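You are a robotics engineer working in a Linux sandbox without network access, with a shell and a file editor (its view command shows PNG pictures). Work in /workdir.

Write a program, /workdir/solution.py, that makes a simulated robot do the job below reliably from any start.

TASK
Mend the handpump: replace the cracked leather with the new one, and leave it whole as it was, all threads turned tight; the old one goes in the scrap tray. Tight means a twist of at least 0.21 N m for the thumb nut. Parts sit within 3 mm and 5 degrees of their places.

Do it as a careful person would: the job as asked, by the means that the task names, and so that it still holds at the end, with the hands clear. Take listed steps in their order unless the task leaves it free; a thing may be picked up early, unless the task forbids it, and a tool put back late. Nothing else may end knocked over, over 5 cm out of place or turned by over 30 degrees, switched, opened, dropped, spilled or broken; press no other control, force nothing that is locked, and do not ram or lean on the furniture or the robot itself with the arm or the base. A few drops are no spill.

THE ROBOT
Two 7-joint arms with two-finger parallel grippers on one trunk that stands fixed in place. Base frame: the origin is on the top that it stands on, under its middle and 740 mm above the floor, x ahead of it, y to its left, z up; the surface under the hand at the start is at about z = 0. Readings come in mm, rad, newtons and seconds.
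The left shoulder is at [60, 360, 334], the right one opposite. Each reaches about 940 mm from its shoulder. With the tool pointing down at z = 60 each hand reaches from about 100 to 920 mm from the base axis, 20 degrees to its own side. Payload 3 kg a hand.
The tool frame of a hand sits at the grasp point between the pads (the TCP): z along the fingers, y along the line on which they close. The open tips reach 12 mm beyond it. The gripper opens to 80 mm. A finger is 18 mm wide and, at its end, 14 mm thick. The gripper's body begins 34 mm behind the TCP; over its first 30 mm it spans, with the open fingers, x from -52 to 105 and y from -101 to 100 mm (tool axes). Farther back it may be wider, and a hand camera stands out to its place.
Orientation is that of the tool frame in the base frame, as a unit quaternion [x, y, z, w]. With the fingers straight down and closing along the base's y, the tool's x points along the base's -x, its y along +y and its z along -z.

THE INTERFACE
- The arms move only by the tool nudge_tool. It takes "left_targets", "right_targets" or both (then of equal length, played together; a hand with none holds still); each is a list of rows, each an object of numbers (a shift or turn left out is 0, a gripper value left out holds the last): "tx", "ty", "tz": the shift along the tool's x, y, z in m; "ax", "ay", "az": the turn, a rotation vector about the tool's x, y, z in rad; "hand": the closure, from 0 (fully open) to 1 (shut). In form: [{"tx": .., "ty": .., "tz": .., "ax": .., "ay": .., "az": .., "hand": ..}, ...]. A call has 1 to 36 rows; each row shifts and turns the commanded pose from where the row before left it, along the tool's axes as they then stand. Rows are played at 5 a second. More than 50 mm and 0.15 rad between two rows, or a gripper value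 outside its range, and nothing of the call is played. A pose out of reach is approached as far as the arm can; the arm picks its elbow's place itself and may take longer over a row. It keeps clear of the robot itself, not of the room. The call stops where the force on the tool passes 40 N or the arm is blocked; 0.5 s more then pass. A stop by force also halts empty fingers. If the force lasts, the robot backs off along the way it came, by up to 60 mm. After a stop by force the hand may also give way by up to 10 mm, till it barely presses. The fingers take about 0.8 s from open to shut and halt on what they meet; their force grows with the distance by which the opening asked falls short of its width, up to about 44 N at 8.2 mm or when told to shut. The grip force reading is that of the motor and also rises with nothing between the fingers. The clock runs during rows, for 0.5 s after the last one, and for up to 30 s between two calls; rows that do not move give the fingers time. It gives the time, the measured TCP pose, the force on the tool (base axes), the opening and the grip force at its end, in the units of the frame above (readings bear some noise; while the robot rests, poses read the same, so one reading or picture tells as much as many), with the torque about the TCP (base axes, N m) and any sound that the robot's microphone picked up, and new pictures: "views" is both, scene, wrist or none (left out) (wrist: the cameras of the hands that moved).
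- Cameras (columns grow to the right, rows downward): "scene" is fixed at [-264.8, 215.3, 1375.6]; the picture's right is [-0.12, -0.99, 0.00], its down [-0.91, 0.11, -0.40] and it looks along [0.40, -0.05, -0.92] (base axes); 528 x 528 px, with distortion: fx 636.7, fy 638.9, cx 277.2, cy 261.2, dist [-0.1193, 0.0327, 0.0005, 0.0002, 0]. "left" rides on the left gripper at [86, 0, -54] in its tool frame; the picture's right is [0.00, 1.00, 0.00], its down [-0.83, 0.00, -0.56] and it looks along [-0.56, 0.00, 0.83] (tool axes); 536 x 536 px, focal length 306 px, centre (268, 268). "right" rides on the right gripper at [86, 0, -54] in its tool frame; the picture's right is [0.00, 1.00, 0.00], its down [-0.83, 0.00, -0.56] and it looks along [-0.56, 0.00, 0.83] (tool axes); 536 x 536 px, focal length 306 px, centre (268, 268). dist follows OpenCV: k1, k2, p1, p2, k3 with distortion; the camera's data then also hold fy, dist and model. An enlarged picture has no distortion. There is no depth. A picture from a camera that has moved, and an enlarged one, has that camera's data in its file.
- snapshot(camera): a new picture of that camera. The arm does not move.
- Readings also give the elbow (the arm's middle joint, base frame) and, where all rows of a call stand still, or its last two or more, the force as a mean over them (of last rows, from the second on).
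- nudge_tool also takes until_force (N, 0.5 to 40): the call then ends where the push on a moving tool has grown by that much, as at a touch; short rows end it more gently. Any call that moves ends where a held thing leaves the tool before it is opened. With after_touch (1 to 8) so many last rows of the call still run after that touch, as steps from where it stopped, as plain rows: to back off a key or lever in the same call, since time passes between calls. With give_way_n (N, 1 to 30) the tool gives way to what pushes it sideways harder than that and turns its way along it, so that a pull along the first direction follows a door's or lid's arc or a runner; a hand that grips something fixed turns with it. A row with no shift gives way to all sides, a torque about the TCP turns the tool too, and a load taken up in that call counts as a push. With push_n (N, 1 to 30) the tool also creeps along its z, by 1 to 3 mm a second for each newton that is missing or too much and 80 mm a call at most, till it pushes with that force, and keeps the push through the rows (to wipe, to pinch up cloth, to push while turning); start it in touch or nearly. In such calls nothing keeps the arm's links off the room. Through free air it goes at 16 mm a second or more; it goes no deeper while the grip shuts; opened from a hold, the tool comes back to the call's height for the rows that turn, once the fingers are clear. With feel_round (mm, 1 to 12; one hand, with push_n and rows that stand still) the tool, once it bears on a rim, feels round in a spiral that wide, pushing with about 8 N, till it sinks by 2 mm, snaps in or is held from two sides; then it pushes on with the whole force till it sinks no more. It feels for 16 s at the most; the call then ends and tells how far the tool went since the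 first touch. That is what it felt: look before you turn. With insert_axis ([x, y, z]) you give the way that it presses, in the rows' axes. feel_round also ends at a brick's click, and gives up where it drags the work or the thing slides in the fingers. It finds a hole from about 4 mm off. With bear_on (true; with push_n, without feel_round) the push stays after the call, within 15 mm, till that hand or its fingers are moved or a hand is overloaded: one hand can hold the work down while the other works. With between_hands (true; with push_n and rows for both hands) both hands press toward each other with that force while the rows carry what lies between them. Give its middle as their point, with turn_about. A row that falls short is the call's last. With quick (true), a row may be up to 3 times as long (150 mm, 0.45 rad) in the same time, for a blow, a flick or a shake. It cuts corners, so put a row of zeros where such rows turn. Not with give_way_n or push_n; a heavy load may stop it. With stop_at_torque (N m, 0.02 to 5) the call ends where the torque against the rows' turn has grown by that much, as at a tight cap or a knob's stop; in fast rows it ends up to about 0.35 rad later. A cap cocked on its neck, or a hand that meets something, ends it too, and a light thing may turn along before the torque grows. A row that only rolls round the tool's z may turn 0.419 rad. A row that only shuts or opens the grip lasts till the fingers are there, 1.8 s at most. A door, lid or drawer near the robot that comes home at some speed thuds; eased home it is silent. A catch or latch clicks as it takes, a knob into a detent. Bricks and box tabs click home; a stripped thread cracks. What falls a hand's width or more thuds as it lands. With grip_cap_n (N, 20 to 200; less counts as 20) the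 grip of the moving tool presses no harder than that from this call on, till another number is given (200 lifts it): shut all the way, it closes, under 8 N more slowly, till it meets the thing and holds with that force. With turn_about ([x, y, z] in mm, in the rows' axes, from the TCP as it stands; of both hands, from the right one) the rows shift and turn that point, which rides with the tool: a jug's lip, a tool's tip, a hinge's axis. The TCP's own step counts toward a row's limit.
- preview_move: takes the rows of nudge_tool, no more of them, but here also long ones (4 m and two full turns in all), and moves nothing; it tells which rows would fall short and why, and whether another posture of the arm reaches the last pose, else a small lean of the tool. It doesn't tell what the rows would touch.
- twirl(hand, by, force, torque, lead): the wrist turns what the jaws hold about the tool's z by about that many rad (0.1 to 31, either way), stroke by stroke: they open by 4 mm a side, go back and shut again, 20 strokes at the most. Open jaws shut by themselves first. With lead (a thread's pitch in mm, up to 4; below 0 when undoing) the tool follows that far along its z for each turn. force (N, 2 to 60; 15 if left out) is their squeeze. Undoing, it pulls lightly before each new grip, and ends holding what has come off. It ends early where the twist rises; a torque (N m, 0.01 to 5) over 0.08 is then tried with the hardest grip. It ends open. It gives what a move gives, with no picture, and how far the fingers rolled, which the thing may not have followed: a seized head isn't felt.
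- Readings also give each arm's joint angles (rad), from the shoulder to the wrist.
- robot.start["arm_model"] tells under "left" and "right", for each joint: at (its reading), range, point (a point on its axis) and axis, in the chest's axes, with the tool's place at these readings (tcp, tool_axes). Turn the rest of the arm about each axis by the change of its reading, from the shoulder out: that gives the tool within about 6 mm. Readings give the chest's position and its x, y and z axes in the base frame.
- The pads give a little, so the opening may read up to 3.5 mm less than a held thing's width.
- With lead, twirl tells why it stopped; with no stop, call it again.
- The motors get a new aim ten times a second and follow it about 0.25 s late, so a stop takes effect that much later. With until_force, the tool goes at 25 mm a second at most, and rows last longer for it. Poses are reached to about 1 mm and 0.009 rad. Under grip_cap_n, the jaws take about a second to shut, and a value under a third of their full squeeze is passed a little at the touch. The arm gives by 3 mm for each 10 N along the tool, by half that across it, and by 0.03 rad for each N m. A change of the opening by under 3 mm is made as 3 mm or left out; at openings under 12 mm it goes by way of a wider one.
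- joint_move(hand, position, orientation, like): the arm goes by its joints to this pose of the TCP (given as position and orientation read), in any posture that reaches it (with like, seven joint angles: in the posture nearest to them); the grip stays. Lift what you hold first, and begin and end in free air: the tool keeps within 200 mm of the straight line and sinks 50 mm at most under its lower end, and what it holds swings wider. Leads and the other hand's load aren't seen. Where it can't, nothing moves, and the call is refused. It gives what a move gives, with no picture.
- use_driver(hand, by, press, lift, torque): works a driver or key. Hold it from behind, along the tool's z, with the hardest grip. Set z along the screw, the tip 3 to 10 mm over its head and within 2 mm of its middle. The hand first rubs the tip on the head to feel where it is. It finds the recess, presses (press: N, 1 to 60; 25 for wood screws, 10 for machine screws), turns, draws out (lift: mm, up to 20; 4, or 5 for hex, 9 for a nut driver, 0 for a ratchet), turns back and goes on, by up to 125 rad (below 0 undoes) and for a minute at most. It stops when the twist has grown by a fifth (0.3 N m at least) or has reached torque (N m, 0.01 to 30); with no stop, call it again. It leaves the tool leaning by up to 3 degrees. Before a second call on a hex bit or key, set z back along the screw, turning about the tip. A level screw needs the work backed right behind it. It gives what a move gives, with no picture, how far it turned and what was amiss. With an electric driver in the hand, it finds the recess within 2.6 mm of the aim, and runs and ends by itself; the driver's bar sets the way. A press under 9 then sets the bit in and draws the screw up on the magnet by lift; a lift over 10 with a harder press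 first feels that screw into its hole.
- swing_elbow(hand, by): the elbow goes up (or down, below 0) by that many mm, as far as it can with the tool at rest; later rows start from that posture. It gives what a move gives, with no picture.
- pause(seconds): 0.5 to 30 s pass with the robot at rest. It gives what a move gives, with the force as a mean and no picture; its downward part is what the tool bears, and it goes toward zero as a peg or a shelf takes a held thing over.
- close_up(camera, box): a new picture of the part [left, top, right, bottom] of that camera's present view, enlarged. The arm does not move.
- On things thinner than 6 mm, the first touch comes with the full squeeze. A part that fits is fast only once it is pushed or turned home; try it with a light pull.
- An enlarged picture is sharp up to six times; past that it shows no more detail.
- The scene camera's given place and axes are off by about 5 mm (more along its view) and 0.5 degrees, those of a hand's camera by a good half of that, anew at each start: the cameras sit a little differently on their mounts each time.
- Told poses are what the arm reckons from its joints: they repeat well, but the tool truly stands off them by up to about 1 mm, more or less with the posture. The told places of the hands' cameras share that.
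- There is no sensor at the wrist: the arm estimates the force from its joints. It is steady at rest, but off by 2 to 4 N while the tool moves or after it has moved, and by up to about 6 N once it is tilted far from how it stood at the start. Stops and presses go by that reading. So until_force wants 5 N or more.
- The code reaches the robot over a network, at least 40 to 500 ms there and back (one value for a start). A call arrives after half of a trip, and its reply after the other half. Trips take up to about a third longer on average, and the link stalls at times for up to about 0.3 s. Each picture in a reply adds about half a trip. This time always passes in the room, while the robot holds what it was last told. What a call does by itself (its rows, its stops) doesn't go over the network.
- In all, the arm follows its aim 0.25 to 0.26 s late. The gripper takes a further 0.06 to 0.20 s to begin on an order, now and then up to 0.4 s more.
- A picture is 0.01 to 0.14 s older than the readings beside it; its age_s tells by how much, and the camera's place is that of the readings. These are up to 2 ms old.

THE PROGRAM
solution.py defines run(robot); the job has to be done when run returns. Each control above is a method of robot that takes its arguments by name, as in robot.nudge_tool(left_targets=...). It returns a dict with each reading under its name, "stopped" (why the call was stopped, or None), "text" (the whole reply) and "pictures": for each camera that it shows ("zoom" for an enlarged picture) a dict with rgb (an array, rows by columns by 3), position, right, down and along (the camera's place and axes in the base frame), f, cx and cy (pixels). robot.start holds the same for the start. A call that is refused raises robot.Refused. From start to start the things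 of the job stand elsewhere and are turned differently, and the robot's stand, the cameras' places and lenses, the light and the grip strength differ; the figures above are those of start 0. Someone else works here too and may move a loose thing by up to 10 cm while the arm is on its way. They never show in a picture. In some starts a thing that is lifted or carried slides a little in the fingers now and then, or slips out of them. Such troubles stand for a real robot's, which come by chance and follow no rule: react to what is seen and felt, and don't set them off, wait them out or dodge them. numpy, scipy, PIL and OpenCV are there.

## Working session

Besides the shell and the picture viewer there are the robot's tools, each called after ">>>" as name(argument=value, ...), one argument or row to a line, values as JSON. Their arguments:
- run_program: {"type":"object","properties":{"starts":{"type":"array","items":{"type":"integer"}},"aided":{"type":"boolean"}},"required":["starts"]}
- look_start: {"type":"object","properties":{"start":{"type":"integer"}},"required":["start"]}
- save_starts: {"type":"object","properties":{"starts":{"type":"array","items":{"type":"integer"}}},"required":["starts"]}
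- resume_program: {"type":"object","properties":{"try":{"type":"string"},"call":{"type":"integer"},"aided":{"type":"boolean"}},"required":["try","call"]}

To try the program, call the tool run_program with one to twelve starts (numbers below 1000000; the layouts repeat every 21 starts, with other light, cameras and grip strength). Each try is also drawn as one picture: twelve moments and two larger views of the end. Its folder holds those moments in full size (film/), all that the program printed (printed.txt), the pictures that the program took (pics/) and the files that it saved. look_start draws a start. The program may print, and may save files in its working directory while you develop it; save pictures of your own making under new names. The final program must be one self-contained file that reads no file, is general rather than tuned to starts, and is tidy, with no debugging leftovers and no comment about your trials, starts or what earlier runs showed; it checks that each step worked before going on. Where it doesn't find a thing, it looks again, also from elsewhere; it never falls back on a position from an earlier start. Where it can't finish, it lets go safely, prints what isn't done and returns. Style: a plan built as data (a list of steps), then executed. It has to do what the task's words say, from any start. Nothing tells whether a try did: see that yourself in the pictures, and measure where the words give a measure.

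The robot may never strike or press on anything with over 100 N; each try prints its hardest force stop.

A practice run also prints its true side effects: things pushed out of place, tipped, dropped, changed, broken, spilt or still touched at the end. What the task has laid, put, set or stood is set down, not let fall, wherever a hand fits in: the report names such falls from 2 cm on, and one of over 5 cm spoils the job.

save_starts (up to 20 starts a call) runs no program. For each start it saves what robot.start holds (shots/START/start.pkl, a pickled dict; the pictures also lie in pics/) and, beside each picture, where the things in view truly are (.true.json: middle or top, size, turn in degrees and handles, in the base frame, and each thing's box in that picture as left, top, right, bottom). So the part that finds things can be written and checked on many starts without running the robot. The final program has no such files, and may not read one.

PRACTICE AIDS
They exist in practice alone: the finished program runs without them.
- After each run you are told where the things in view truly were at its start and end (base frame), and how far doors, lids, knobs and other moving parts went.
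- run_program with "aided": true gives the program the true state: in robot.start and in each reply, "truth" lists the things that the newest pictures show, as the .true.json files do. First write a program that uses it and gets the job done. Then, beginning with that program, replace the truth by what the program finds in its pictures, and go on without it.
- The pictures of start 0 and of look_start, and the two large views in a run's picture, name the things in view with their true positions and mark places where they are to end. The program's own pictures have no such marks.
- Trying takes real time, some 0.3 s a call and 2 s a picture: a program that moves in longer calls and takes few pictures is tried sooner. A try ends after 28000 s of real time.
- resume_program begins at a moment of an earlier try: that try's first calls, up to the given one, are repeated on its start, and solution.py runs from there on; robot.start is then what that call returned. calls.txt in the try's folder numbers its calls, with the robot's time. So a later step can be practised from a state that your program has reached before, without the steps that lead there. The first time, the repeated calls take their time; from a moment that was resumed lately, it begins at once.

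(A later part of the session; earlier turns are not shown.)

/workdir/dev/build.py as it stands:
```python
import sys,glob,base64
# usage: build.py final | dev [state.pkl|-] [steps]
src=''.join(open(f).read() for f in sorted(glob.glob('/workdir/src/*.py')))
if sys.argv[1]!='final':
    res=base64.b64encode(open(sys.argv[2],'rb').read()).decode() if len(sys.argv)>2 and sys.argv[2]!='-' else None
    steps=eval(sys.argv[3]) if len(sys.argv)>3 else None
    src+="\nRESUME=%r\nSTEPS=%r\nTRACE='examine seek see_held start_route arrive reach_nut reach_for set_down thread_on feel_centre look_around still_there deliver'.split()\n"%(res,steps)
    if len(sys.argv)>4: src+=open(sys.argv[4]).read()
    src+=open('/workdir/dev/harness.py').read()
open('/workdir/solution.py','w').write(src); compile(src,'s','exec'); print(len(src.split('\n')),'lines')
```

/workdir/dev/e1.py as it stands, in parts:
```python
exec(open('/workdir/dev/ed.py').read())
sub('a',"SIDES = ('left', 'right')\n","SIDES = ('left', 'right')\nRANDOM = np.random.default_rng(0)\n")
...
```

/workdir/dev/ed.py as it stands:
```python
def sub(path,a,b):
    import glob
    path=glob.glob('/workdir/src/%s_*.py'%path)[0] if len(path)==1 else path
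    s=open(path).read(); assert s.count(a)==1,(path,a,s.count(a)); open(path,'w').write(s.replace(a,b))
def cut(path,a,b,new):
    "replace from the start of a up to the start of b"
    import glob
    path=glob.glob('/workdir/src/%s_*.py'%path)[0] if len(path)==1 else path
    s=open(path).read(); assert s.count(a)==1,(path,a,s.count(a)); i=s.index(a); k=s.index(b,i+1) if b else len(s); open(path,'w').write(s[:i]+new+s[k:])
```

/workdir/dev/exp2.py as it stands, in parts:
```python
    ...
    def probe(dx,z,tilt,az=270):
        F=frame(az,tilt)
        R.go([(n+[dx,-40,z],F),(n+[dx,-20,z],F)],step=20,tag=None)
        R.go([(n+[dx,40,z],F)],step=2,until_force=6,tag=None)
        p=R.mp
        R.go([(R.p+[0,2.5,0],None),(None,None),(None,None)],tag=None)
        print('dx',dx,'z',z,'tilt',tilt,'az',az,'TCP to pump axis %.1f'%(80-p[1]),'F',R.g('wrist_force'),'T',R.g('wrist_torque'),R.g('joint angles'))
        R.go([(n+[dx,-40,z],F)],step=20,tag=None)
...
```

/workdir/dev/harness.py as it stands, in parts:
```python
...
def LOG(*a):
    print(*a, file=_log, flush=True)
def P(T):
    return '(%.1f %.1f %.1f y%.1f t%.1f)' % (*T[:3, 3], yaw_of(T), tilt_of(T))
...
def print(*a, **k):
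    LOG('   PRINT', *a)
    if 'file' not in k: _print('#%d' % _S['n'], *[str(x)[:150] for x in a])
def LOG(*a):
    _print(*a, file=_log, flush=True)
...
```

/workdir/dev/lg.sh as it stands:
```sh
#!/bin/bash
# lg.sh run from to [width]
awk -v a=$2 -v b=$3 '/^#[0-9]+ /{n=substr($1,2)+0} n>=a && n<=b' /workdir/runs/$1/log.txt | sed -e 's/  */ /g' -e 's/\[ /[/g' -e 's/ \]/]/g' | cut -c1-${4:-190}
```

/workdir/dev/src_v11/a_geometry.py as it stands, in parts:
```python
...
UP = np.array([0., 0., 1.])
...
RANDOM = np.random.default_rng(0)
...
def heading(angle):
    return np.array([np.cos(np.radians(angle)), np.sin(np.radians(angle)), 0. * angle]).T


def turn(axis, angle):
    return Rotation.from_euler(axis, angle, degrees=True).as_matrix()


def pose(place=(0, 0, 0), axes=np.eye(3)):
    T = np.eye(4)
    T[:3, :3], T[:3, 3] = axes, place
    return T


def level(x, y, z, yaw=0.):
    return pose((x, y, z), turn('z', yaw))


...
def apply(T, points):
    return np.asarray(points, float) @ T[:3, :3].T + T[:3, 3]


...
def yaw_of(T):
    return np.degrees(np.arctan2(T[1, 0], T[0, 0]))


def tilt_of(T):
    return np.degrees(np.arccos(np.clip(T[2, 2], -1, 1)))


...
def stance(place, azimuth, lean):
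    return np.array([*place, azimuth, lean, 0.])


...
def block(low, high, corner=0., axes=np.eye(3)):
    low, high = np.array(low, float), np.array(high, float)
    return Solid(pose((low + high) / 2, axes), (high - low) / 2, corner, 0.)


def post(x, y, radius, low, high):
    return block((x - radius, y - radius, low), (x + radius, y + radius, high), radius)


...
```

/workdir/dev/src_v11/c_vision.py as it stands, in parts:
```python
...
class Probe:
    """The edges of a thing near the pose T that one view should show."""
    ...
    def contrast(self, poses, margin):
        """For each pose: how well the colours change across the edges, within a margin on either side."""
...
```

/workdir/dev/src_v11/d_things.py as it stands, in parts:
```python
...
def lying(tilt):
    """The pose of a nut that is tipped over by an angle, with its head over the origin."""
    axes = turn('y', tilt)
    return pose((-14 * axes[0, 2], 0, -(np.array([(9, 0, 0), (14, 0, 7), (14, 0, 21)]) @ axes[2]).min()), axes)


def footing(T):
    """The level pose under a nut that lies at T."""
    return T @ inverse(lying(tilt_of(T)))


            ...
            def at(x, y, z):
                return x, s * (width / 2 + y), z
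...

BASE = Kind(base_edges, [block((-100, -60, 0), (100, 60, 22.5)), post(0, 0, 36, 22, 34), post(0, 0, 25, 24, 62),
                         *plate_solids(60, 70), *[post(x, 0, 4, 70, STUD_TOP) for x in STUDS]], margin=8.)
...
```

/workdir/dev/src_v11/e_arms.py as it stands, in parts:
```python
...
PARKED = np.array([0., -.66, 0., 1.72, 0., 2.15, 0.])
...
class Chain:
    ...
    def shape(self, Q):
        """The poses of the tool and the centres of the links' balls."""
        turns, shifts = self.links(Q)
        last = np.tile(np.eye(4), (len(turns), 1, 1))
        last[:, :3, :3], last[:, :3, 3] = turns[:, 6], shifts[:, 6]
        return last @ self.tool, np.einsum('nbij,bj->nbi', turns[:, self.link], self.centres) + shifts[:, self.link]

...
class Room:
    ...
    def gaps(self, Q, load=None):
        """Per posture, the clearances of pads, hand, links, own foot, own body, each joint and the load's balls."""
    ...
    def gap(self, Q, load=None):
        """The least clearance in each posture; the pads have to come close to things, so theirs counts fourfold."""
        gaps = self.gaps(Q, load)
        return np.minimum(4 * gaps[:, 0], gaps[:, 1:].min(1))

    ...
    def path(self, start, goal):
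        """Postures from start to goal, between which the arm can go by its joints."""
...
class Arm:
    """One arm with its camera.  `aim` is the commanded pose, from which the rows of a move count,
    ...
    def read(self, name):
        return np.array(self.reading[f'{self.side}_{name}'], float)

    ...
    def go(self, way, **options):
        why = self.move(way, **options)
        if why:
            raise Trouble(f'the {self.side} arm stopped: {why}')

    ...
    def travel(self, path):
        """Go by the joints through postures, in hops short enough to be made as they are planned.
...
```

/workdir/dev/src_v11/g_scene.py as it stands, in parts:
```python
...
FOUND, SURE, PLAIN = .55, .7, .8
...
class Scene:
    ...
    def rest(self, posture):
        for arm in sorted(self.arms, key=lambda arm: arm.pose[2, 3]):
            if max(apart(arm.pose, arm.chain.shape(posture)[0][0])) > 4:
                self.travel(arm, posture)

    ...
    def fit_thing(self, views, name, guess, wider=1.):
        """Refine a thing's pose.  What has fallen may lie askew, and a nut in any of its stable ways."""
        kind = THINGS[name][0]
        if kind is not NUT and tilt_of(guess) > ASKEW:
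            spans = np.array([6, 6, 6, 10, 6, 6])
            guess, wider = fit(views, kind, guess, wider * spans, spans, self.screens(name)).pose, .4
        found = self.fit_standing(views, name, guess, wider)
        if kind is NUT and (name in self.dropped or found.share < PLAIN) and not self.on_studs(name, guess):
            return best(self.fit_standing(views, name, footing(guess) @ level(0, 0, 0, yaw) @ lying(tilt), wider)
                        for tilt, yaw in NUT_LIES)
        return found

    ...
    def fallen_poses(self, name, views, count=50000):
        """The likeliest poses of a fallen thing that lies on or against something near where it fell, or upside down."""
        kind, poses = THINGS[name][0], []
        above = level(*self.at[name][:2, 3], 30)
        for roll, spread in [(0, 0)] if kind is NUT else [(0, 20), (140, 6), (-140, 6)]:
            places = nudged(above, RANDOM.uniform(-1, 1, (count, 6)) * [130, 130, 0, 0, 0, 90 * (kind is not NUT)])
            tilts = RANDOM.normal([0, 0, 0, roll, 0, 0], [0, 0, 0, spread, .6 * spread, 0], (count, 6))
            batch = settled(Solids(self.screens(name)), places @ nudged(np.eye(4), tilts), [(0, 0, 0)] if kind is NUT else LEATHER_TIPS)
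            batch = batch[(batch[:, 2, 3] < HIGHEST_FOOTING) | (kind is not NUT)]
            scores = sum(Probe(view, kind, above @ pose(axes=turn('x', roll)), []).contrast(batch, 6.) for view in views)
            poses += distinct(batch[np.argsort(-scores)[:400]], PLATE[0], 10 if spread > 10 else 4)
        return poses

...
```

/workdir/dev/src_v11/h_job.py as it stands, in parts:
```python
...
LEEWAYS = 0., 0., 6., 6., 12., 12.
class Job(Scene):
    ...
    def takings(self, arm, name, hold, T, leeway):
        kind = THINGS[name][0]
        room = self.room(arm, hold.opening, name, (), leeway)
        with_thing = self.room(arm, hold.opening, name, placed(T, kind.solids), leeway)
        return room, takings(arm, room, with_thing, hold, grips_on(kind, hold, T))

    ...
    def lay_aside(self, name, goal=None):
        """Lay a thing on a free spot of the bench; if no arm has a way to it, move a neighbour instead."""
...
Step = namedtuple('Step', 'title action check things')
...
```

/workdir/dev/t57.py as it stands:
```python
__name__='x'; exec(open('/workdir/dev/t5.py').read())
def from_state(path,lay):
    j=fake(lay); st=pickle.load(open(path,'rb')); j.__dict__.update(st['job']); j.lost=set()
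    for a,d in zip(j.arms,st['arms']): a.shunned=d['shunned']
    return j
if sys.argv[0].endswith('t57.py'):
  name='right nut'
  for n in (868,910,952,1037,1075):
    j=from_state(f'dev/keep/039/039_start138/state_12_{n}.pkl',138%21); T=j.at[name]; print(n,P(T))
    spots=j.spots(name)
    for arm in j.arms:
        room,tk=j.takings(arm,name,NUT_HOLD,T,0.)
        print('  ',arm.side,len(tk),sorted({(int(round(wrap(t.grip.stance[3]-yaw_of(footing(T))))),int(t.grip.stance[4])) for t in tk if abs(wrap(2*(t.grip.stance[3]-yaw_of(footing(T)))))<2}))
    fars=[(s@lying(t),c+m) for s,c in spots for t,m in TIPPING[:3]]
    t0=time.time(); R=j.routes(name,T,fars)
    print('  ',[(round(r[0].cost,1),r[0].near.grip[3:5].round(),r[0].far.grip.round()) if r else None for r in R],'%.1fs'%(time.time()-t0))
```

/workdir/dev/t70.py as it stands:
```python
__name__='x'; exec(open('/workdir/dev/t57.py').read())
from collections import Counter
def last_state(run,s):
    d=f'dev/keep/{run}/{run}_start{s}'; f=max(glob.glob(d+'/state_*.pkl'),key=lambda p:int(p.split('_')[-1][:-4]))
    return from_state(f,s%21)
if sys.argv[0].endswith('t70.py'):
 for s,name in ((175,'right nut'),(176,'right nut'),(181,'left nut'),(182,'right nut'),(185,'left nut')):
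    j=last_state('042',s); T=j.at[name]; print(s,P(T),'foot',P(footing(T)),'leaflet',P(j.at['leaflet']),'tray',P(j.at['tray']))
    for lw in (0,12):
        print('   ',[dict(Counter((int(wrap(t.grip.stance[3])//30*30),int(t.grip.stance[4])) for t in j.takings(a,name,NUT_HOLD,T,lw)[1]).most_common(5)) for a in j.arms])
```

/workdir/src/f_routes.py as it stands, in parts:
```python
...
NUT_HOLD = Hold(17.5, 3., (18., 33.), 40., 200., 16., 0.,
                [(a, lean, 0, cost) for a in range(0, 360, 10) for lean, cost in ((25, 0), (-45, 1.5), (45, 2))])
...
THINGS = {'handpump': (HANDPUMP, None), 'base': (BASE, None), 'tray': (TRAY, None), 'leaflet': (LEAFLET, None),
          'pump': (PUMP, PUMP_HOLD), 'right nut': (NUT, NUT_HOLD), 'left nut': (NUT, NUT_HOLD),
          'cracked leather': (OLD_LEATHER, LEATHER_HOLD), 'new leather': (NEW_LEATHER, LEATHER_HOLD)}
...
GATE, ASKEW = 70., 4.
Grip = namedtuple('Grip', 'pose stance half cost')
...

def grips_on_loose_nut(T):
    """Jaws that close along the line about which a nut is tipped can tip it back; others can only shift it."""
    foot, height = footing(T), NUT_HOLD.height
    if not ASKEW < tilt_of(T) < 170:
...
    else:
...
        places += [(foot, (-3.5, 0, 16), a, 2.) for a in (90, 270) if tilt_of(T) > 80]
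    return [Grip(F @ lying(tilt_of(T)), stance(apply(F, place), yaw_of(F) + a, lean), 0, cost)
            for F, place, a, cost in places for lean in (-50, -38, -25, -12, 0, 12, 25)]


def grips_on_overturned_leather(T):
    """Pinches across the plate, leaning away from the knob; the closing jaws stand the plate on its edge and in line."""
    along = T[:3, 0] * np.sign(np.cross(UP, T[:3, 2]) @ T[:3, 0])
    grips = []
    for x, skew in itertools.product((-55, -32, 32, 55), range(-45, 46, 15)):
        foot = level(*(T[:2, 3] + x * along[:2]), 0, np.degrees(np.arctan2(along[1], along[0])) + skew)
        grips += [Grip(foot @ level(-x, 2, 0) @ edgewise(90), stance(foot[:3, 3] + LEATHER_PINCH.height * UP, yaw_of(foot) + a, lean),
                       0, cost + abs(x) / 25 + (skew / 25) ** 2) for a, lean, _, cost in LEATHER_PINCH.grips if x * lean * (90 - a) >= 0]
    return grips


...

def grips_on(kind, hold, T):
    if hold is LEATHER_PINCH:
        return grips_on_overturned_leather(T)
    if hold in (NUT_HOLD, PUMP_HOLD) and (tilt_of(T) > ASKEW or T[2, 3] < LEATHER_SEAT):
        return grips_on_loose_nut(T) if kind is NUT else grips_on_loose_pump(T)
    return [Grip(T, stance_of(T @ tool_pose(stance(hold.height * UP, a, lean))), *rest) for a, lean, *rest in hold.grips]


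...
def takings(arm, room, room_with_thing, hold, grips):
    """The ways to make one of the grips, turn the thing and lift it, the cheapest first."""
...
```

View /workdir/dev/m0.png

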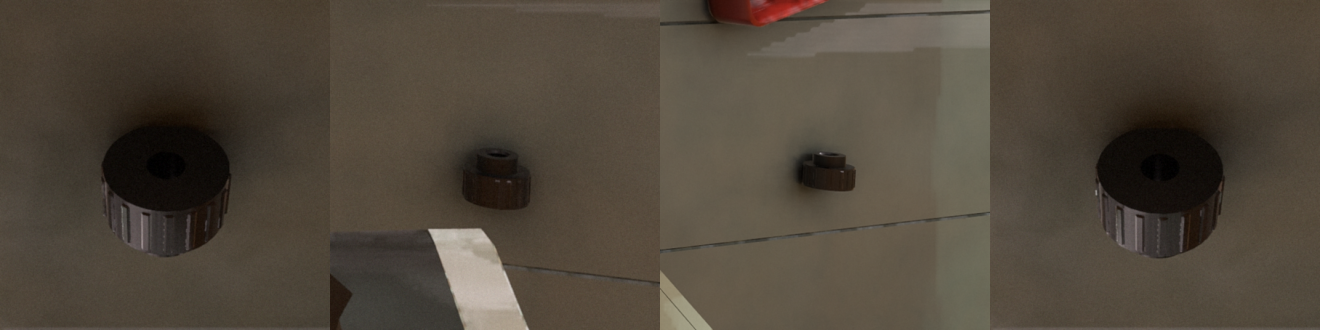

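```bash
cd /workdir; export OMP_NUM_THREADS=1; python3 - <<'E'
exec(open('dev/ed.py').read())
sub('g','(name in self.dropped or found.share < PLAIN)','(name in self.lost or found.share < PLAIN)')
sub('d','block((-100, -60, 0), (100, 60, 22.5)), post(0, 0, 36, 22, 34)','block((-100, -60, 0), (100, 60, 24.5)), post(0, 0, 36, 22, 34)')
sub('g','''            scores = sum(Probe(view, kind, above @ pose(axes=turn('x', roll)), []).contrast(batch, 6.) for view in views)
''','''            probes = [Probe(view, kind, above @ pose(axes=turn('x', roll)), []) for view in views]
            scores = sum((probe.contrast(batch, 6.) for probe in probes if len(probe.rows)), np.zeros(len(batch)))
''')
cut('f','def grips_on_loose_nut','def grips_on_overturned','''def grips_on_loose_nut(T, leeway):
    """Jaws that close along the line about which a nut is tipped can tip it back; others can only shift it.

    With leeway the hand keeps a little back and takes the nut with the pads' ends.
    """
    foot, height = footing(T), NUT_HOLD.height
    if not ASKEW < tilt_of(T) < 170:
        places = [(foot @ level(0, 0, 0, yaw), (0, 0, height), a, 0.) for yaw in range(0, 360, 10) for a in (0, 180)]
    else:
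        places = [(foot, (0, 0, height), a, 3. * (a % 180 > 0)) for a in range(0, 360, 10)]
        places += [(foot, (-3.5, 0, 16), a, 2.) for a in (90, 270) if tilt_of(T) > 80]
    return [Grip(F @ lying(tilt_of(T)), stance(apply(F, place + leeway * (np.sign(lean) * heading(a) / 2 + UP / 6)), yaw_of(F) + a, lean), 0, cost)
            for F, place, a, cost in places for lean in (-55, -48, -38, -25, -12, 0, 12, 25)]


''')
sub('f','def grips_on(kind, hold, T):','def grips_on(kind, hold, T, leeway):')
sub('f','grips_on_loose_nut(T) if','grips_on_loose_nut(T, leeway) if')
sub('h','grips_on(kind, hold, T))','grips_on(kind, hold, T, leeway))')
E
cat > dev/t72.py <<'E'
__name__='x'; exec(open('/workdir/dev/t70.py').read())
for run,s,name,T in (('042',175,'right nut',None),('042',176,'right nut',level(186,-69,24)),('042',181,'left nut',None),('042',182,'right nut',None),('040',152,'right nut',level(130,-267,0)),('040',156,'right nut',level(157,-293,0)@lying(90))):
  j=last_state(run,s); T=j.at[name] if T is None else T; j.at[name]=T
  for a in j.arms: a.shunned=[]
  print(s,P(footing(T)),[[len(j.takings(a,name,NUT_HOLD._replace(opening=40),T,lw)[1]) for a in j.arms] for lw in (0,6,12)])
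  try: j.lay_aside(name)
  except Trouble as e: print(e)
E
timeout 560 python3 dev/t72.py | sed -e 's/\[[0-9, ]\{60,\}\]/[..]/' | cut -c1-170
```

```text
175 (258.5 -9.4 -0.0 y0.0 t0.0) [[0, 0], [0, 0], [0, 3]]
right nut r c5.6 [..] [265.  -9.   0.  25.] [396.  60.  -0.  25.]  path 3 4 t 29
176 (186.0 -69.0 24.0 y0.0 t0.0) [[173, 1], [191, 0], [220, 6]]
right nut l c3.7 [173, 1, 191, 0, 220, 6, 308, 109, 176, 0] [186. -69. 120. -48.] [ 180. -150.  120.  -48.]  path 4 4 t 13
181 (296.6 339.6 4.0 y27.1 t0.0) [[0, 0], [0, 0], [0, 33]]
left nut NO ROUTE [0, 0, 0, 0, 0, 33, 0, 0, 0, 0, 0, 0, 0, 0, 0, 24, 0, 20]
left nut  r c3.4 [..] [291. 337.  27. -12.] [415. 183. -30. -12.]  path 3 4 t 88
182 (570.0 152.0 -0.0 y-133.0 t0.0) [[0, 0], [0, 0], [115, 81]]
right nut NO ROUTE [0, 0, 0, 0, 115, 81, 0, 0, 0, 0, 0, 0, 0, 0, 99, 60, 98, 71]
right nut l c8.0 [..] [564. 152. 177.  25.] [425.  64.  40.  25.]  path 3 4 t 50
152 (130.0 -267.0 0.0 y0.0 t0.0) [[0, 0], [0, 0], [100, 6]]
right nut l c4.8 [0, 0, 0, 0, 100, 6, 200, 17, 0, 0, 0, 0, 0, 0, 0, 0, 100, 5] [ 134. -262.   50.   25.] [ 185. -207.   30.   25.]  path 3 4 t 36
156 (157.0 -293.0 0.0 y0.0 t0.0) [[0, 0], [15, 0], [38, 0]]
right nut NO ROUTE [0, 0, 15, 0, 38, 0, 0, 0, 0, 0, 12, 0, 10, 0, 46, 0, 50, 0]
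right nut l c8.0 [..] [ 160. -292.   30.   25.] [ 180. -207.   90.   25.]  path 4 4 t 49
```

```bash
cd /workdir; sh dev/lg.sh 042_start175 404 418 230; grep -l "was blocked" runs/0[34]*/printed.txt; grep -n "fingers do not" -B6 runs/042_start184/log.txt | grep -v '!!' | sed -e 's/  */ /g' | cut -c1-230 | tail -8
```

```text
#404 joint l t876.4 r0 [182.6 -161.4 89.1 -87.25 -0. 0.] F[1. 0.1 0.7] Tz-0.02 w43.8 g0 
#405 previ l tNone ['every row is in reach']
#406 joint l t878.9 r0 [348.1 -28. 265.7 -121.06 34.68 -53.92] F[-0.2 1.5 0.4] Tz-0.34 w43.8 g0 
#407 joint l t881.0 r0 [468.2 132.5 438.2 29.05 -51.65 -31.69] F[1.1 -1. -0.6] Tz0.09 w43.8 g0 
#408 joint l t883.1 r0 [425.2 283.6 568.3 105.54 -30.73 13.29] F[0.5 -0.9 -0.2] Tz0.22 w43.8 g0 
#409 joint l t885.2 r0 [299.4 360.3 681.4 -179.77 -4.01 -0.11] F[0.9 -0.9 0.4] Tz-0.07 w43.8 g0 
 > arrive left new leather [0.31 0.71 1. 2.2 -0.94 0.75 -2.7] [0.09 -0.62 1.29 2.8 0.92 0.78 -1.] . -> False [0.8s]
#410 nudge r t886.5 r1 [299.8 -360. 681.2 179.89 -3.9 -0.23] e[0.04 -0.05 -0.2] lag-0.11 F[1.8 -1.3 0.] Tz-0.03 w44.2 g0 
#411 joint r t890.0 r0 [304.5 -406.1 688.2 -158.47 -7.49 -21.64] F[-1.1 0.1 0.2] Tz0.12 w44.2 g0 ['the right forearm leant on something, up to 116 N', 'hardest press of base, trunk or arm so far: 58 N', 'stopped (right hand): the 
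 PRINT the right arm stopped: stopped (right hand): the arm was blocked (forearm on something outside); the commanded pose is now the measured one
#412 joint r t892.0 r0 [300. -359.4 681. 179.89 -3.78 -0.] F[0.1 -0.3 0.5] Tz0.05 w44.2 g0 ['hardest press of base, trunk or arm so far: 58 N']
 > arrive right new leather [-0.34 0.13 0.88 2.85 -2.56 -0.19 -1.92] [0.48 0.03 0.83 2.52 -0.18 0.79 -0.39] . -> False [0.3s]
#413 pause None t893.1 ['hardest press of base, trunk or arm so far: 58 N']
#414 nudge l t903.7 r1 [299.8 360.2 681.4 -180. -4.13 -0.11] e[0.18 0.11 -0.03] lag0.00 F[0.1 -0.9 -0.5] Tz-0.09 w43.8 g0 ['hardest press of base, trunk or arm so far: 58 N']
#415 joint l t906.3 r0 [452.1 246. 526.2 150.15 -26.72 48.03] F[1. 0.1 -0.6] Tz0.34 w43.8 g0 ['hardest press of base, trunk or arm so far: 58 N']
#416 joint l t908.1 r0 [465.2 17.8 384.9 75.5 -53.95 60.64] F[1.6 2. 2.1] Tz-0.17 w43.8 g0 ['hardest press of base, trunk or arm so far: 58 N']
#417 joint l t909.7 r0 [431.9 -192.2 453.6 136.89 41.31 42.13] F[0.1 1.6 0.] Tz-0.30 w43.8 g0 ['hardest press of base, trunk or arm so far: 58 N']
#418 joint l t911.4 r0 [332.9 -177.3 275.1 103.58 24.29 24.53] F[-0.7 1. 1.9] Tz-0.17 w43.8 g0 ['hardest press of base, trunk or arm so far: 58 N']
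runs/042_start175/printed.txt
1493- > arrive right right nut [-0.93 -0.46 2.25 2.73 2.42 -0.13 -0.88] [ 0.09 -0.64 1.21 2.82 1.43 0.95 -2.1 ] . -> True [2.2s]
1494- > start_route right nut (136.2 17.9 86.5 y-89.9 t0.0) . True -> right [31.3s]
1495-#1105 close r tNone 
1496- > examine . right nut (303.9 -171.2 -0.0 y0.0 t0.0) 1.4 -> (309.8 -171.7 0.0 y0.0 t0.0) share 0.88 n 65 [1.3s]
1497-#1106 nudge r t2694.6 r1 [ 286.5 -167.7 67.5 170.17 25.15 0.2 ] e[-0.45 0.01 0.14] lag0.16 F[-0.1 0. 0.6] Tz0.14 w40.3 g0 
1498-#1107 nudge r t2697.9 r11 [ 308.1 -171.5 21.8 170.09 25.29 -0.13] e[-1.74 0.24 4.28] lag0.09 F[-0.9 0.5 1.6] Tz0.08 w40.3 g0 ['stopped in row 11 (right hand): the force on the tool changed by as much as was asked; the command
1500: PRINT put the right nut on: the fingers do not get round the right nut
```

```bash
cd /workdir; grep -l "leant\|hardest press" runs/*/log.txt runs/*/printed.txt 2>/dev/null; grep -h "leant" runs/*/log.txt | cut -c1-60,120-330 | head; sed -n 409,413p runs/042_start175/calls.txt | cut -c1-300; cat > solution.py <<'E'
def run(robot):
    s=robot.start
    print(s['text']); print(s['right_joint angles'], s['right_elbow'])
    robot.snapshot(camera='scene'); robot.snapshot(camera='left')
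E
```

```text
runs/042_start175/log.txt
runs/008_start9/printed.txt
#411 joint r t890.0 r0 [ 304.5  -406.1   688.2  -158.47   -7forearm leant on something, up to 116 N', 'hardest press of base, trunk or arm so far: 58 N', 'stopped (right hand): the arm was blocked (forearm on something outside); the commanded pose is now the measur']
409 885.2 s joint_move
410 886.5 s nudge_tool
411 890.0 s joint_move
412 892.0 s joint_move
413 893.1 s pause
```

>>> resume_program(
  try="042_start175",
  call=411,
)

```text
start 175: the program ran to its end; ended at 890 s after 2 calls; force stops 0; side effects: none; picture: runs/043_start175/film.png
truly, at the start (base frame, mm): new leather middle [181.0, -163.0, 11.0], turned 93.0 degrees; brass pump middle [197.0, 30.0, 156.0], turned -90.0 degrees; thumb nut middle [186.0, 92.0, 89.0], turned -90.0 degrees; thumb nut middle [186.0, -32.0, 89.0], turned -90.0 degrees; scrap top [339.0, 266.0, 4.0], turned -64.0 degrees; scrap tray middle [339.0, 266.0, 16.0], turned -64.0 degrees; pump leaflet middle [369.0, -324.0, 133.0], turned -96.0 degrees
truly, at the end (base frame, mm): new leather middle [181.0, -163.0, 11.0], turned 93.0 degrees; brass pump middle [191.0, 240.0, 82.0], turned -90.0 degrees; thumb nut middle [369.0, 101.0, 11.0], turned -22.0 degrees; thumb nut middle [260.0, -9.0, 11.0], turned -46.0 degrees; cracked leather middle [340.0, 266.0, 15.0], turned -52.0 degrees; scrap top [339.0, 266.0, 4.0], turned -64.0 degrees
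time: 890.0
left_position: [299.8, 360.0, 681.2]
left_orientation: [-0.001, 0.999, -0.001, -0.036]
left_wrist_force: [0.1, -0.8, -0.6]
left_wrist_torque: [-0.05, 0.07, -0.02]
left_gripper_width: 43.8
left_grasp_force: 0.0
left_joint angles: [0.002, -0.658, -0.002, 1.719, 0.0, 2.152, 0.002]
left_elbow: [-68.0, 360.1, 634.0]
right_position: [304.2, -406.2, 688.0]
right_orientation: [-0.171, 0.965, -0.196, -0.028]
right_wrist_force: [-1.1, 0.1, 0.2]
right_wrist_torque: [-0.04, -0.07, 0.12]
right_gripper_width: 44.2
right_grasp_force: 0.1
right_joint angles: [0.74, -0.745, -0.201, 1.768, -0.614, 2.239, -0.101]
right_elbow: [-43.0, -475.9, 621.0]
the right forearm leant on something, up to 116 N
chest position: [0.0, 0.1, 334.0]
chest axes: [[1.0, 0.0001, 0.0], [-0.0001, 1.0, 0.0], [0.0, 0.0, 1.0]]
head pan, tilt: [0.033, 1.044]
hardest press of base, trunk or arm so far: 58 N
stops so far: 1
stopped (right hand): the arm was blocked (forearm on something outside); the commanded pose is now the measured one
[0.74, -0.745, -0.201, 1.768, -0.614, 2.239, -0.101] [-43.0, -475.9, 621.0]
```

```bash
cd /workdir; export OMP_NUM_THREADS=1; cat > dev/t73.py <<'E'
__name__='x'; exec(open('/workdir/dev/t57.py').read())
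fs=sorted(glob.glob('dev/keep/042/042_start175/state_8_*.pkl')); print(fs)
j=from_state(fs[0],175%21); a=j.arms[1]; q=np.array([0.74, -0.745, -0.201, 1.768, -0.614, 2.239, -0.101])
T,c=a.chain.shape(q); print(T[0,:3,3]); o=np.argsort(c[0,:,1]-a.chain.radii)[:4]; print(c[0,o].round(),a.chain.radii[o],a.chain.link[o],(c[0,o,1]-a.chain.radii[o]).round())
room=j.room(a,44.); print(room.gaps(q[None]).round())
goal=np.array([-0.34,0.13,0.88,2.85,-2.56,-0.19,-1.92])
for k in range(4):
    p=room.path(PARKED,goal); print(np.round(p[1:-1],2))
E
python3 dev/t73.py; grep -n "leant\|hardest press" runs/008_start9/printed.txt | head -3 | cut -c1-200
```

```text
['dev/keep/042/042_start175/state_8_393.pkl']
[ 304.15 -406.38  688.29]
[[ -13. -522.  614.]
 [ -73. -481.  529.]
 [ -25. -481.  724.]
 [ -43. -477.  621.]] [57 60 58 57] [2 2 3 2] [-579. -541. -539. -534.]
[[103.  62. -42. 403. 227. 206.  55. 260. 121. 219.  83. 212.]]
[[ 0.08 -0.54  0.73  2.33 -1.49  0.5  -1.81]
 [-0.3   0.03  1.02  2.68 -2.37 -0.24 -1.83]]
[[ 0.06 -0.56  0.55  2.24 -2.2   0.31 -1.42]
 [-0.05 -0.    0.93  2.69 -2.49 -0.17 -1.83]]
[[ 0.31 -0.08  0.78  1.49 -1.96  1.33 -0.48]
 [-0.23  0.12  0.96  2.76 -2.45 -0.11 -1.92]]
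[[-0.04 -0.57  0.6   2.25 -1.21  1.3  -0.7 ]
 [-0.07 -0.04  0.87  2.61 -2.05 -0.25 -1.83]]
1:short l t 3.1 p [402.9 234.8 399.4] err [112.9  34.8  -0.6] rerr [  0.05 -10.64   0.22] az -179.8 F [0.8 0.9 0.3] T [-0.33 -0.03 -0.04] w 80.0 0.0 stopped in row 7 (right hand): the arm was blocked 
2:short r t 3.1 p [ 300.9 -172.1  399.3] err [10.9 -2.1 -0.7] rerr [-0.39 -2.04 -0.15] az 179.8 F [-0.6 -0.6 -0.4] T [ 0.23 -0.05 -0.14] w 80.0 0.1 stopped in row 7 (right hand): the arm was blocked (
3:short l t 5.2 p [446.5 265.5 387.4] err [116.5  35.5   7.4] rerr [  0.02 -10.36  -0.14] az 150.3 F [ 1.3 -1.5  2.2] T [-0.09 -0.01  0.06] w 80.0 0.1  ['the right forearm leant on something, up to 5 
```

View /workdir/runs/043_start175/film.png

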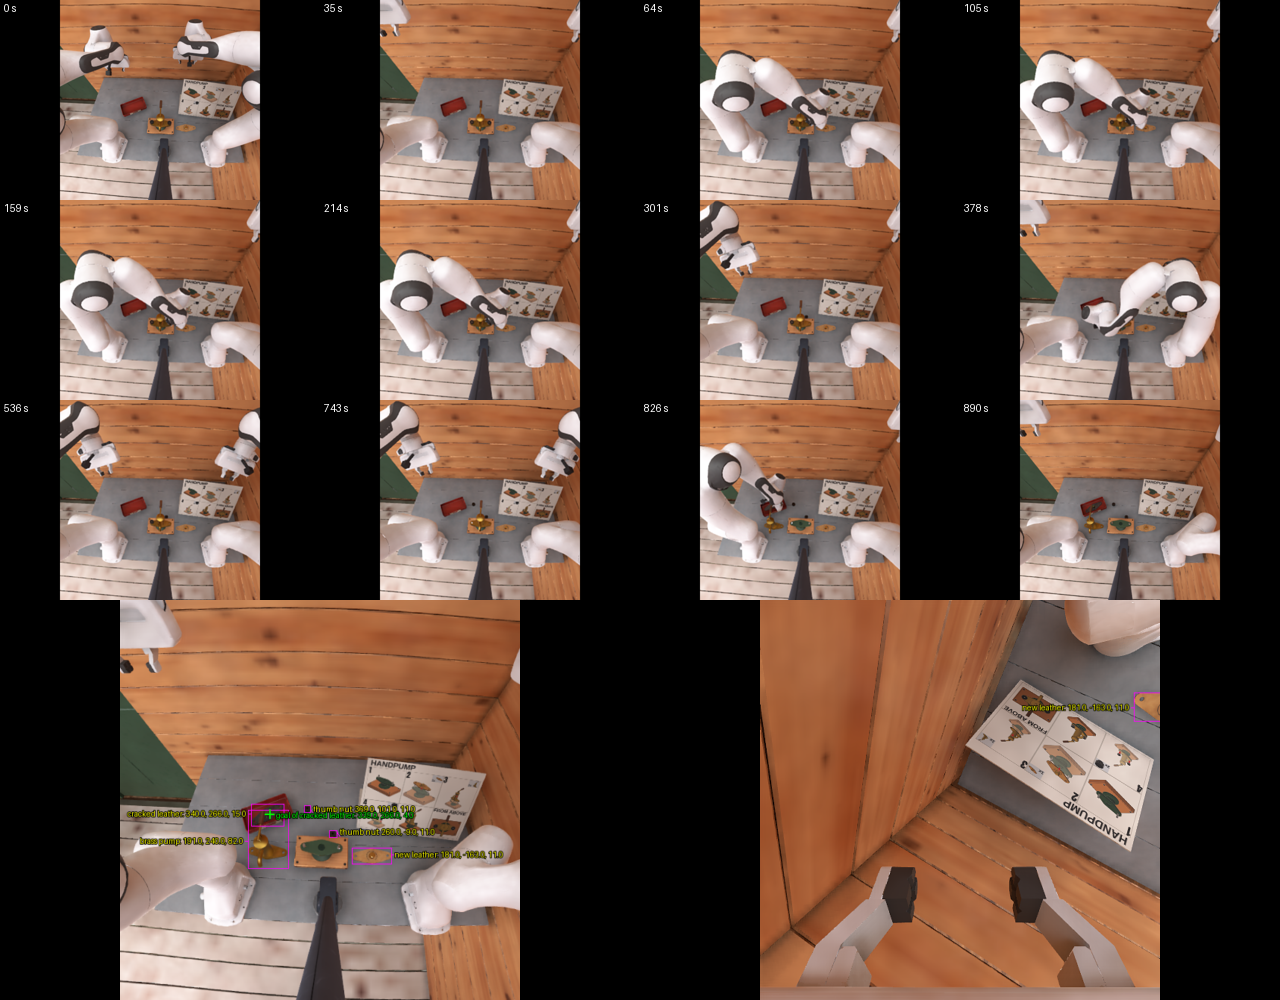

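```bash
cd /workdir; cat > dev/hops.py <<'E'

HOPS = []
_ask = Arm.ask
def ask(self, control, **k):
    if control != 'joint_move': return _ask(self, control, **k)
    before = self.joints; other = np.array(self.reading[('left' if self.side == 'right' else 'right') + '_joint angles'])
    try:
        r = _ask(self, control, **k)
        HOPS.append(dict(side=self.side, before=before, like=np.array(k['like']), after=np.array(r[self.side + '_joint angles']), other=other, n=_S['n'], stopped=r['stopped'], text=[l for l in r['text'].split('\n') if not l.startswith(('left_', 'right_', 'chest', 'head', 'time'))]))
        if np.abs(HOPS[-1]['after'] - k['like']).max() > .12: LOG('   DEVIATION', before, HOPS[-1]['like'], HOPS[-1]['after'])
        return r
    except Trouble as e:
        HOPS.append(dict(side=self.side, before=before, like=np.array(k['like']), after=None, other=other, n=_S['n'], text=str(e))); raise
    finally:
        pickle.dump(HOPS, open('hops.pkl', 'wb'))
Arm.ask = ask
E
cp dev/hops.py dev/exp8.py; cat >> dev/exp8.py <<'E'
def roam(job):
    job.rest(PARKED)
    for k in range(10):
        name = ['new leather', 'right nut', 'left nut', 'pump', 'new leather'][k % 5]
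        spots = job.spots(name)
        for routes in job.routes(name, job.at[name], spots[RANDOM.integers(len(spots) // 2):][:300], RANDOM.choice(LEEWAYS), 20):
            for route in routes[:1] + routes[len(routes) // 2:][:1]:
                for q in (route.near.posture, route.far.posture)[RANDOM.integers(2):][:1]:
                    try:
                        route.arm.go([THINGS[name][1].opening])
                        if job.room(route.arm, route.arm.width).gap(q[None])[0] > 0: job.travel(route.arm, q)
                    except Trouble as e: print(e)
                    job.rest(PARKED)
    job.roamed = True
PLAN = PLAN[:1] + [Step('roam', roam, lambda job: hasattr(job, 'roamed'), [])]
E
python3 dev/build.py dev - None dev/exp8.py
```

```text
2103 lines
```

>>> run_program(
  starts=[175,164,165,169,185,179,163,168],
  aided=true,
)

```text
start 175: the program ran to its end; ended at 848 s after 452 calls; force stops 0; side effects: none; picture: runs/044_start175/film.png
truly, at the start (base frame, mm): new leather middle [181.0, -163.0, 11.0], turned 93.0 degrees; brass pump middle [197.0, 30.0, 156.0], turned -90.0 degrees; thumb nut middle [186.0, 92.0, 89.0], turned -90.0 degrees; thumb nut middle [186.0, -32.0, 89.0], turned -90.0 degrees; scrap top [339.0, 266.0, 4.0], turned -64.0 degrees; scrap tray middle [339.0, 266.0, 16.0], turned -64.0 degrees; pump leaflet middle [369.0, -324.0, 133.0], turned -96.0 degrees
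truly, at the end (base frame, mm): new leather middle [181.0, -163.0, 11.0], turned 93.0 degrees; brass pump middle [197.0, 30.0, 156.0], turned -90.0 degrees; thumb nut middle [186.0, 92.0, 89.0], turned -90.0 degrees; thumb nut middle [186.0, -32.0, 89.0], turned -90.0 degrees; cracked leather middle [186.0, 30.0, 81.0], turned -90.0 degrees; scrap top [339.0, 266.0, 4.0], turned -64.0 degrees; pump leaflet middle [369.0, -324.0, 133.0], turned -96.0 degrees
#65 the right arm stopped: stopped (right hand): the arm was blocked; the commanded pose is now the measured one
#452 Done. Twist in N m:

start 164: the program ran to its end; ended at 810 s after 383 calls; force stops 0; side effects: none; picture: runs/044_start164/film.png
truly, at the start (base frame, mm): new leather middle [7.0, -177.0, 11.0], turned -53.0 degrees; brass pump middle [147.0, -20.0, 156.0], turned -90.0 degrees; thumb nut middle [136.0, 42.0, 89.0], turned -90.0 degrees; thumb nut middle [136.0, -82.0, 89.0], turned -90.0 degrees; cracked leather middle [136.0, -20.0, 81.0], turned -90.0 degrees; scrap top [278.0, 275.0, 4.0], turned -79.0 degrees; pump leaflet middle [387.0, -370.0, 133.0], turned -99.0 degrees; scrap tray middle [278.0, 275.0, 16.0], turned -79.0 degrees
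truly, at the end (base frame, mm): new leather middle [7.0, -177.0, 11.0], turned -53.0 degrees; brass pump middle [147.0, -20.0, 156.0], turned -90.0 degrees; thumb nut middle [136.0, 42.0, 89.0], turned -90.0 degrees; thumb nut middle [136.0, -82.0, 89.0], turned -90.0 degrees; cracked leather middle [136.0, -20.0, 81.0], turned -90.0 degrees; scrap top [278.0, 275.0, 4.0], turned -79.0 degrees; pump leaflet middle [387.0, -370.0, 133.0], turned -99.0 degrees
#383 Done. Twist in N m:

start 165: the program ran to its end; ended at 675 s after 441 calls; force stops 0; side effects: none; picture: runs/044_start165/film.png
truly, at the start (base frame, mm): new leather middle [173.0, -226.0, 11.0], turned -79.0 degrees; brass pump middle [197.0, 30.0, 156.0], turned -90.0 degrees; thumb nut middle [186.0, 92.0, 89.0], turned -90.0 degrees; thumb nut middle [186.0, -32.0, 89.0], turned -90.0 degrees; cracked leather middle [186.0, 30.0, 81.0], turned -90.0 degrees; scrap top [366.0, 209.0, 4.0], turned -92.0 degrees; pump leaflet middle [477.0, -202.0, 133.0], turned -75.0 degrees; scrap tray middle [366.0, 209.0, 16.0], turned -92.0 degrees
truly, at the end (base frame, mm): new leather middle [173.0, -226.0, 11.0], turned -79.0 degrees; brass pump middle [197.0, 30.0, 156.0], turned -90.0 degrees; thumb nut middle [186.0, 92.0, 89.0], turned -90.0 degrees; thumb nut middle [186.0, -32.0, 89.0], turned -90.0 degrees; cracked leather middle [186.0, 30.0, 81.0], turned -90.0 degrees; scrap top [366.0, 209.0, 4.0], turned -92.0 degrees; pump leaflet middle [477.0, -202.0, 133.0], turned -75.0 degrees
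#441 Done. Twist in N m:

start 169: the program ran to its end; ended at 588 s after 364 calls; force stops 0; side effects: none; picture: runs/044_start169/film.png
truly, at the start (base frame, mm): new leather middle [120.0, -231.0, 11.0], turned -6.0 degrees; brass pump middle [197.0, -70.0, 156.0], turned -90.0 degrees; thumb nut middle [186.0, -8.0, 89.0], turned -90.0 degrees; thumb nut middle [186.0, -132.0, 89.0], turned -90.0 degrees; cracked leather middle [186.0, -70.0, 81.0], turned -90.0 degrees; scrap top [185.0, 143.0, 4.0], turned -94.0 degrees; pump leaflet middle [518.0, -236.0, 133.0], turned -86.0 degrees
truly, at the end (base frame, mm): new leather middle [120.0, -231.0, 11.0], turned -6.0 degrees; brass pump middle [197.0, -70.0, 156.0], turned -90.0 degrees; thumb nut middle [186.0, -8.0, 89.0], turned -90.0 degrees; thumb nut middle [186.0, -132.0, 89.0], turned -90.0 degrees; cracked leather middle [186.0, -70.0, 81.0], turned -90.0 degrees; scrap top [185.0, 143.0, 4.0], turned -94.0 degrees; pump leaflet middle [518.0, -236.0, 133.0], turned -86.0 degrees
#364 Done. Twist in N m:

start 185: the program ran to its end; ended at 627 s after 365 calls; force stops 0; side effects: none; picture: runs/044_start185/film.png
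truly, at the start (base frame, mm): new leather middle [7.0, -177.0, 11.0], turned -53.0 degrees; brass pump middle [147.0, -20.0, 156.0], turned -90.0 degrees; thumb nut middle [136.0, 42.0, 89.0], turned -90.0 degrees; thumb nut middle [136.0, -82.0, 89.0], turned -90.0 degrees; cracked leather middle [136.0, -20.0, 81.0], turned -90.0 degrees; pump leaflet middle [387.0, -370.0, 133.0], turned -99.0 degrees; scrap tray middle [278.0, 275.0, 16.0], turned -79.0 degrees
truly, at the end (base frame, mm): new leather middle [7.0, -177.0, 11.0], turned -53.0 degrees; brass pump middle [147.0, -20.0, 156.0], turned -90.0 degrees; thumb nut middle [136.0, 42.0, 89.0], turned -90.0 degrees; thumb nut middle [136.0, -82.0, 89.0], turned -90.0 degrees; cracked leather middle [136.0, -20.0, 81.0], turned -90.0 degrees; scrap top [278.0, 275.0, 4.0], turned -79.0 degrees; pump leaflet middle [387.0, -370.0, 133.0], turned -99.0 degrees
#365 Done. Twist in N m:

start 179: the program ran to its end; ended at 657 s after 407 calls; force stops 0; side effects: none; picture: runs/044_start179/film.png
truly, at the start (base frame, mm): new leather middle [121.0, -184.0, 11.0], turned -51.0 degrees; brass pump middle [197.0, 30.0, 156.0], turned -90.0 degrees; thumb nut middle [186.0, 92.0, 89.0], turned -90.0 degrees; thumb nut middle [186.0, -32.0, 89.0], turned -90.0 degrees; cracked leather middle [186.0, 30.0, 81.0], turned -90.0 degrees; scrap top [315.0, 225.0, 4.0], turned -92.0 degrees; pump leaflet middle [467.0, -273.0, 133.0], turned -97.0 degrees; scrap tray middle [315.0, 225.0, 16.0], turned -92.0 degrees
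truly, at the end (base frame, mm): new leather middle [121.0, -184.0, 11.0], turned -51.0 degrees; brass pump middle [197.0, 30.0, 156.0], turned -90.0 degrees; thumb nut middle [186.0, 92.0, 89.0], turned -90.0 degrees; thumb nut middle [186.0, -32.0, 89.0], turned -90.0 degrees; cracked leather middle [186.0, 30.0, 81.0], turned -90.0 degrees; scrap top [315.0, 225.0, 4.0], turned -92.0 degrees; pump leaflet middle [467.0, -273.0, 133.0], turned -97.0 degrees
#407 Done. Twist in N m:

start 163: the program ran to its end; ended at 567 s after 371 calls; force stops 0; side effects: none; picture: runs/044_start163/film.png
truly, at the start (base frame, mm): new leather middle [78.0, -171.0, 11.0], turned -126.0 degrees; brass pump middle [147.0, 80.0, 156.0], turned -90.0 degrees; thumb nut middle [136.0, 142.0, 89.0], turned -90.0 degrees; thumb nut middle [136.0, 18.0, 89.0], turned -90.0 degrees; scrap top [308.0, 334.0, 4.0], turned -120.0 degrees; pump leaflet middle [414.0, -194.0, 133.0], turned -107.0 degrees; scrap tray middle [308.0, 334.0, 16.0], turned -120.0 degrees
truly, at the end (base frame, mm): new leather middle [78.0, -171.0, 11.0], turned -126.0 degrees; brass pump middle [147.0, 80.0, 156.0], turned -90.0 degrees; thumb nut middle [136.0, 142.0, 89.0], turned -90.0 degrees; thumb nut middle [136.0, 18.0, 89.0], turned -90.0 degrees; cracked leather middle [136.0, 80.0, 81.0], turned -90.0 degrees; scrap top [308.0, 334.0, 4.0], turned -120.0 degrees; pump leaflet middle [414.0, -194.0, 133.0], turned -107.0 degrees
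#371 Done. Twist in N m:

start 168: the program ran to its end; ended at 833 s after 440 calls; force stops 0; side effects: none; picture: runs/044_start168/film.png
truly, at the start (base frame, mm): new leather middle [138.0, -95.0, 11.0], turned 149.0 degrees; brass pump middle [197.0, 80.0, 156.0], turned -90.0 degrees; thumb nut middle [186.0, 142.0, 89.0], turned -90.0 degrees; thumb nut middle [186.0, 18.0, 89.0], turned -90.0 degrees; scrap top [272.0, 355.0, 4.0], turned -116.0 degrees; pump leaflet middle [488.0, -112.0, 133.0], turned -85.0 degrees; scrap tray middle [272.0, 355.0, 16.0], turned -116.0 degrees
truly, at the end (base frame, mm): new leather middle [56.0, -136.0, 11.0], turned 149.0 degrees; brass pump middle [197.0, 80.0, 156.0], turned -90.0 degrees; thumb nut middle [186.0, 142.0, 89.0], turned -90.0 degrees; thumb nut middle [186.0, 18.0, 89.0], turned -90.0 degrees; cracked leather middle [186.0, 80.0, 81.0], turned -90.0 degrees; scrap top [272.0, 355.0, 4.0], turned -116.0 degrees
#70 the right arm stopped: stopped (right hand): the arm was blocked (forearm on something outside); the commanded pose is now the measured one
#268 the right arm stopped: stopped (right hand): the arm was blocked (forearm on something outside); the commanded pose is now the measured one
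#440 Done. Twist in N m:
```

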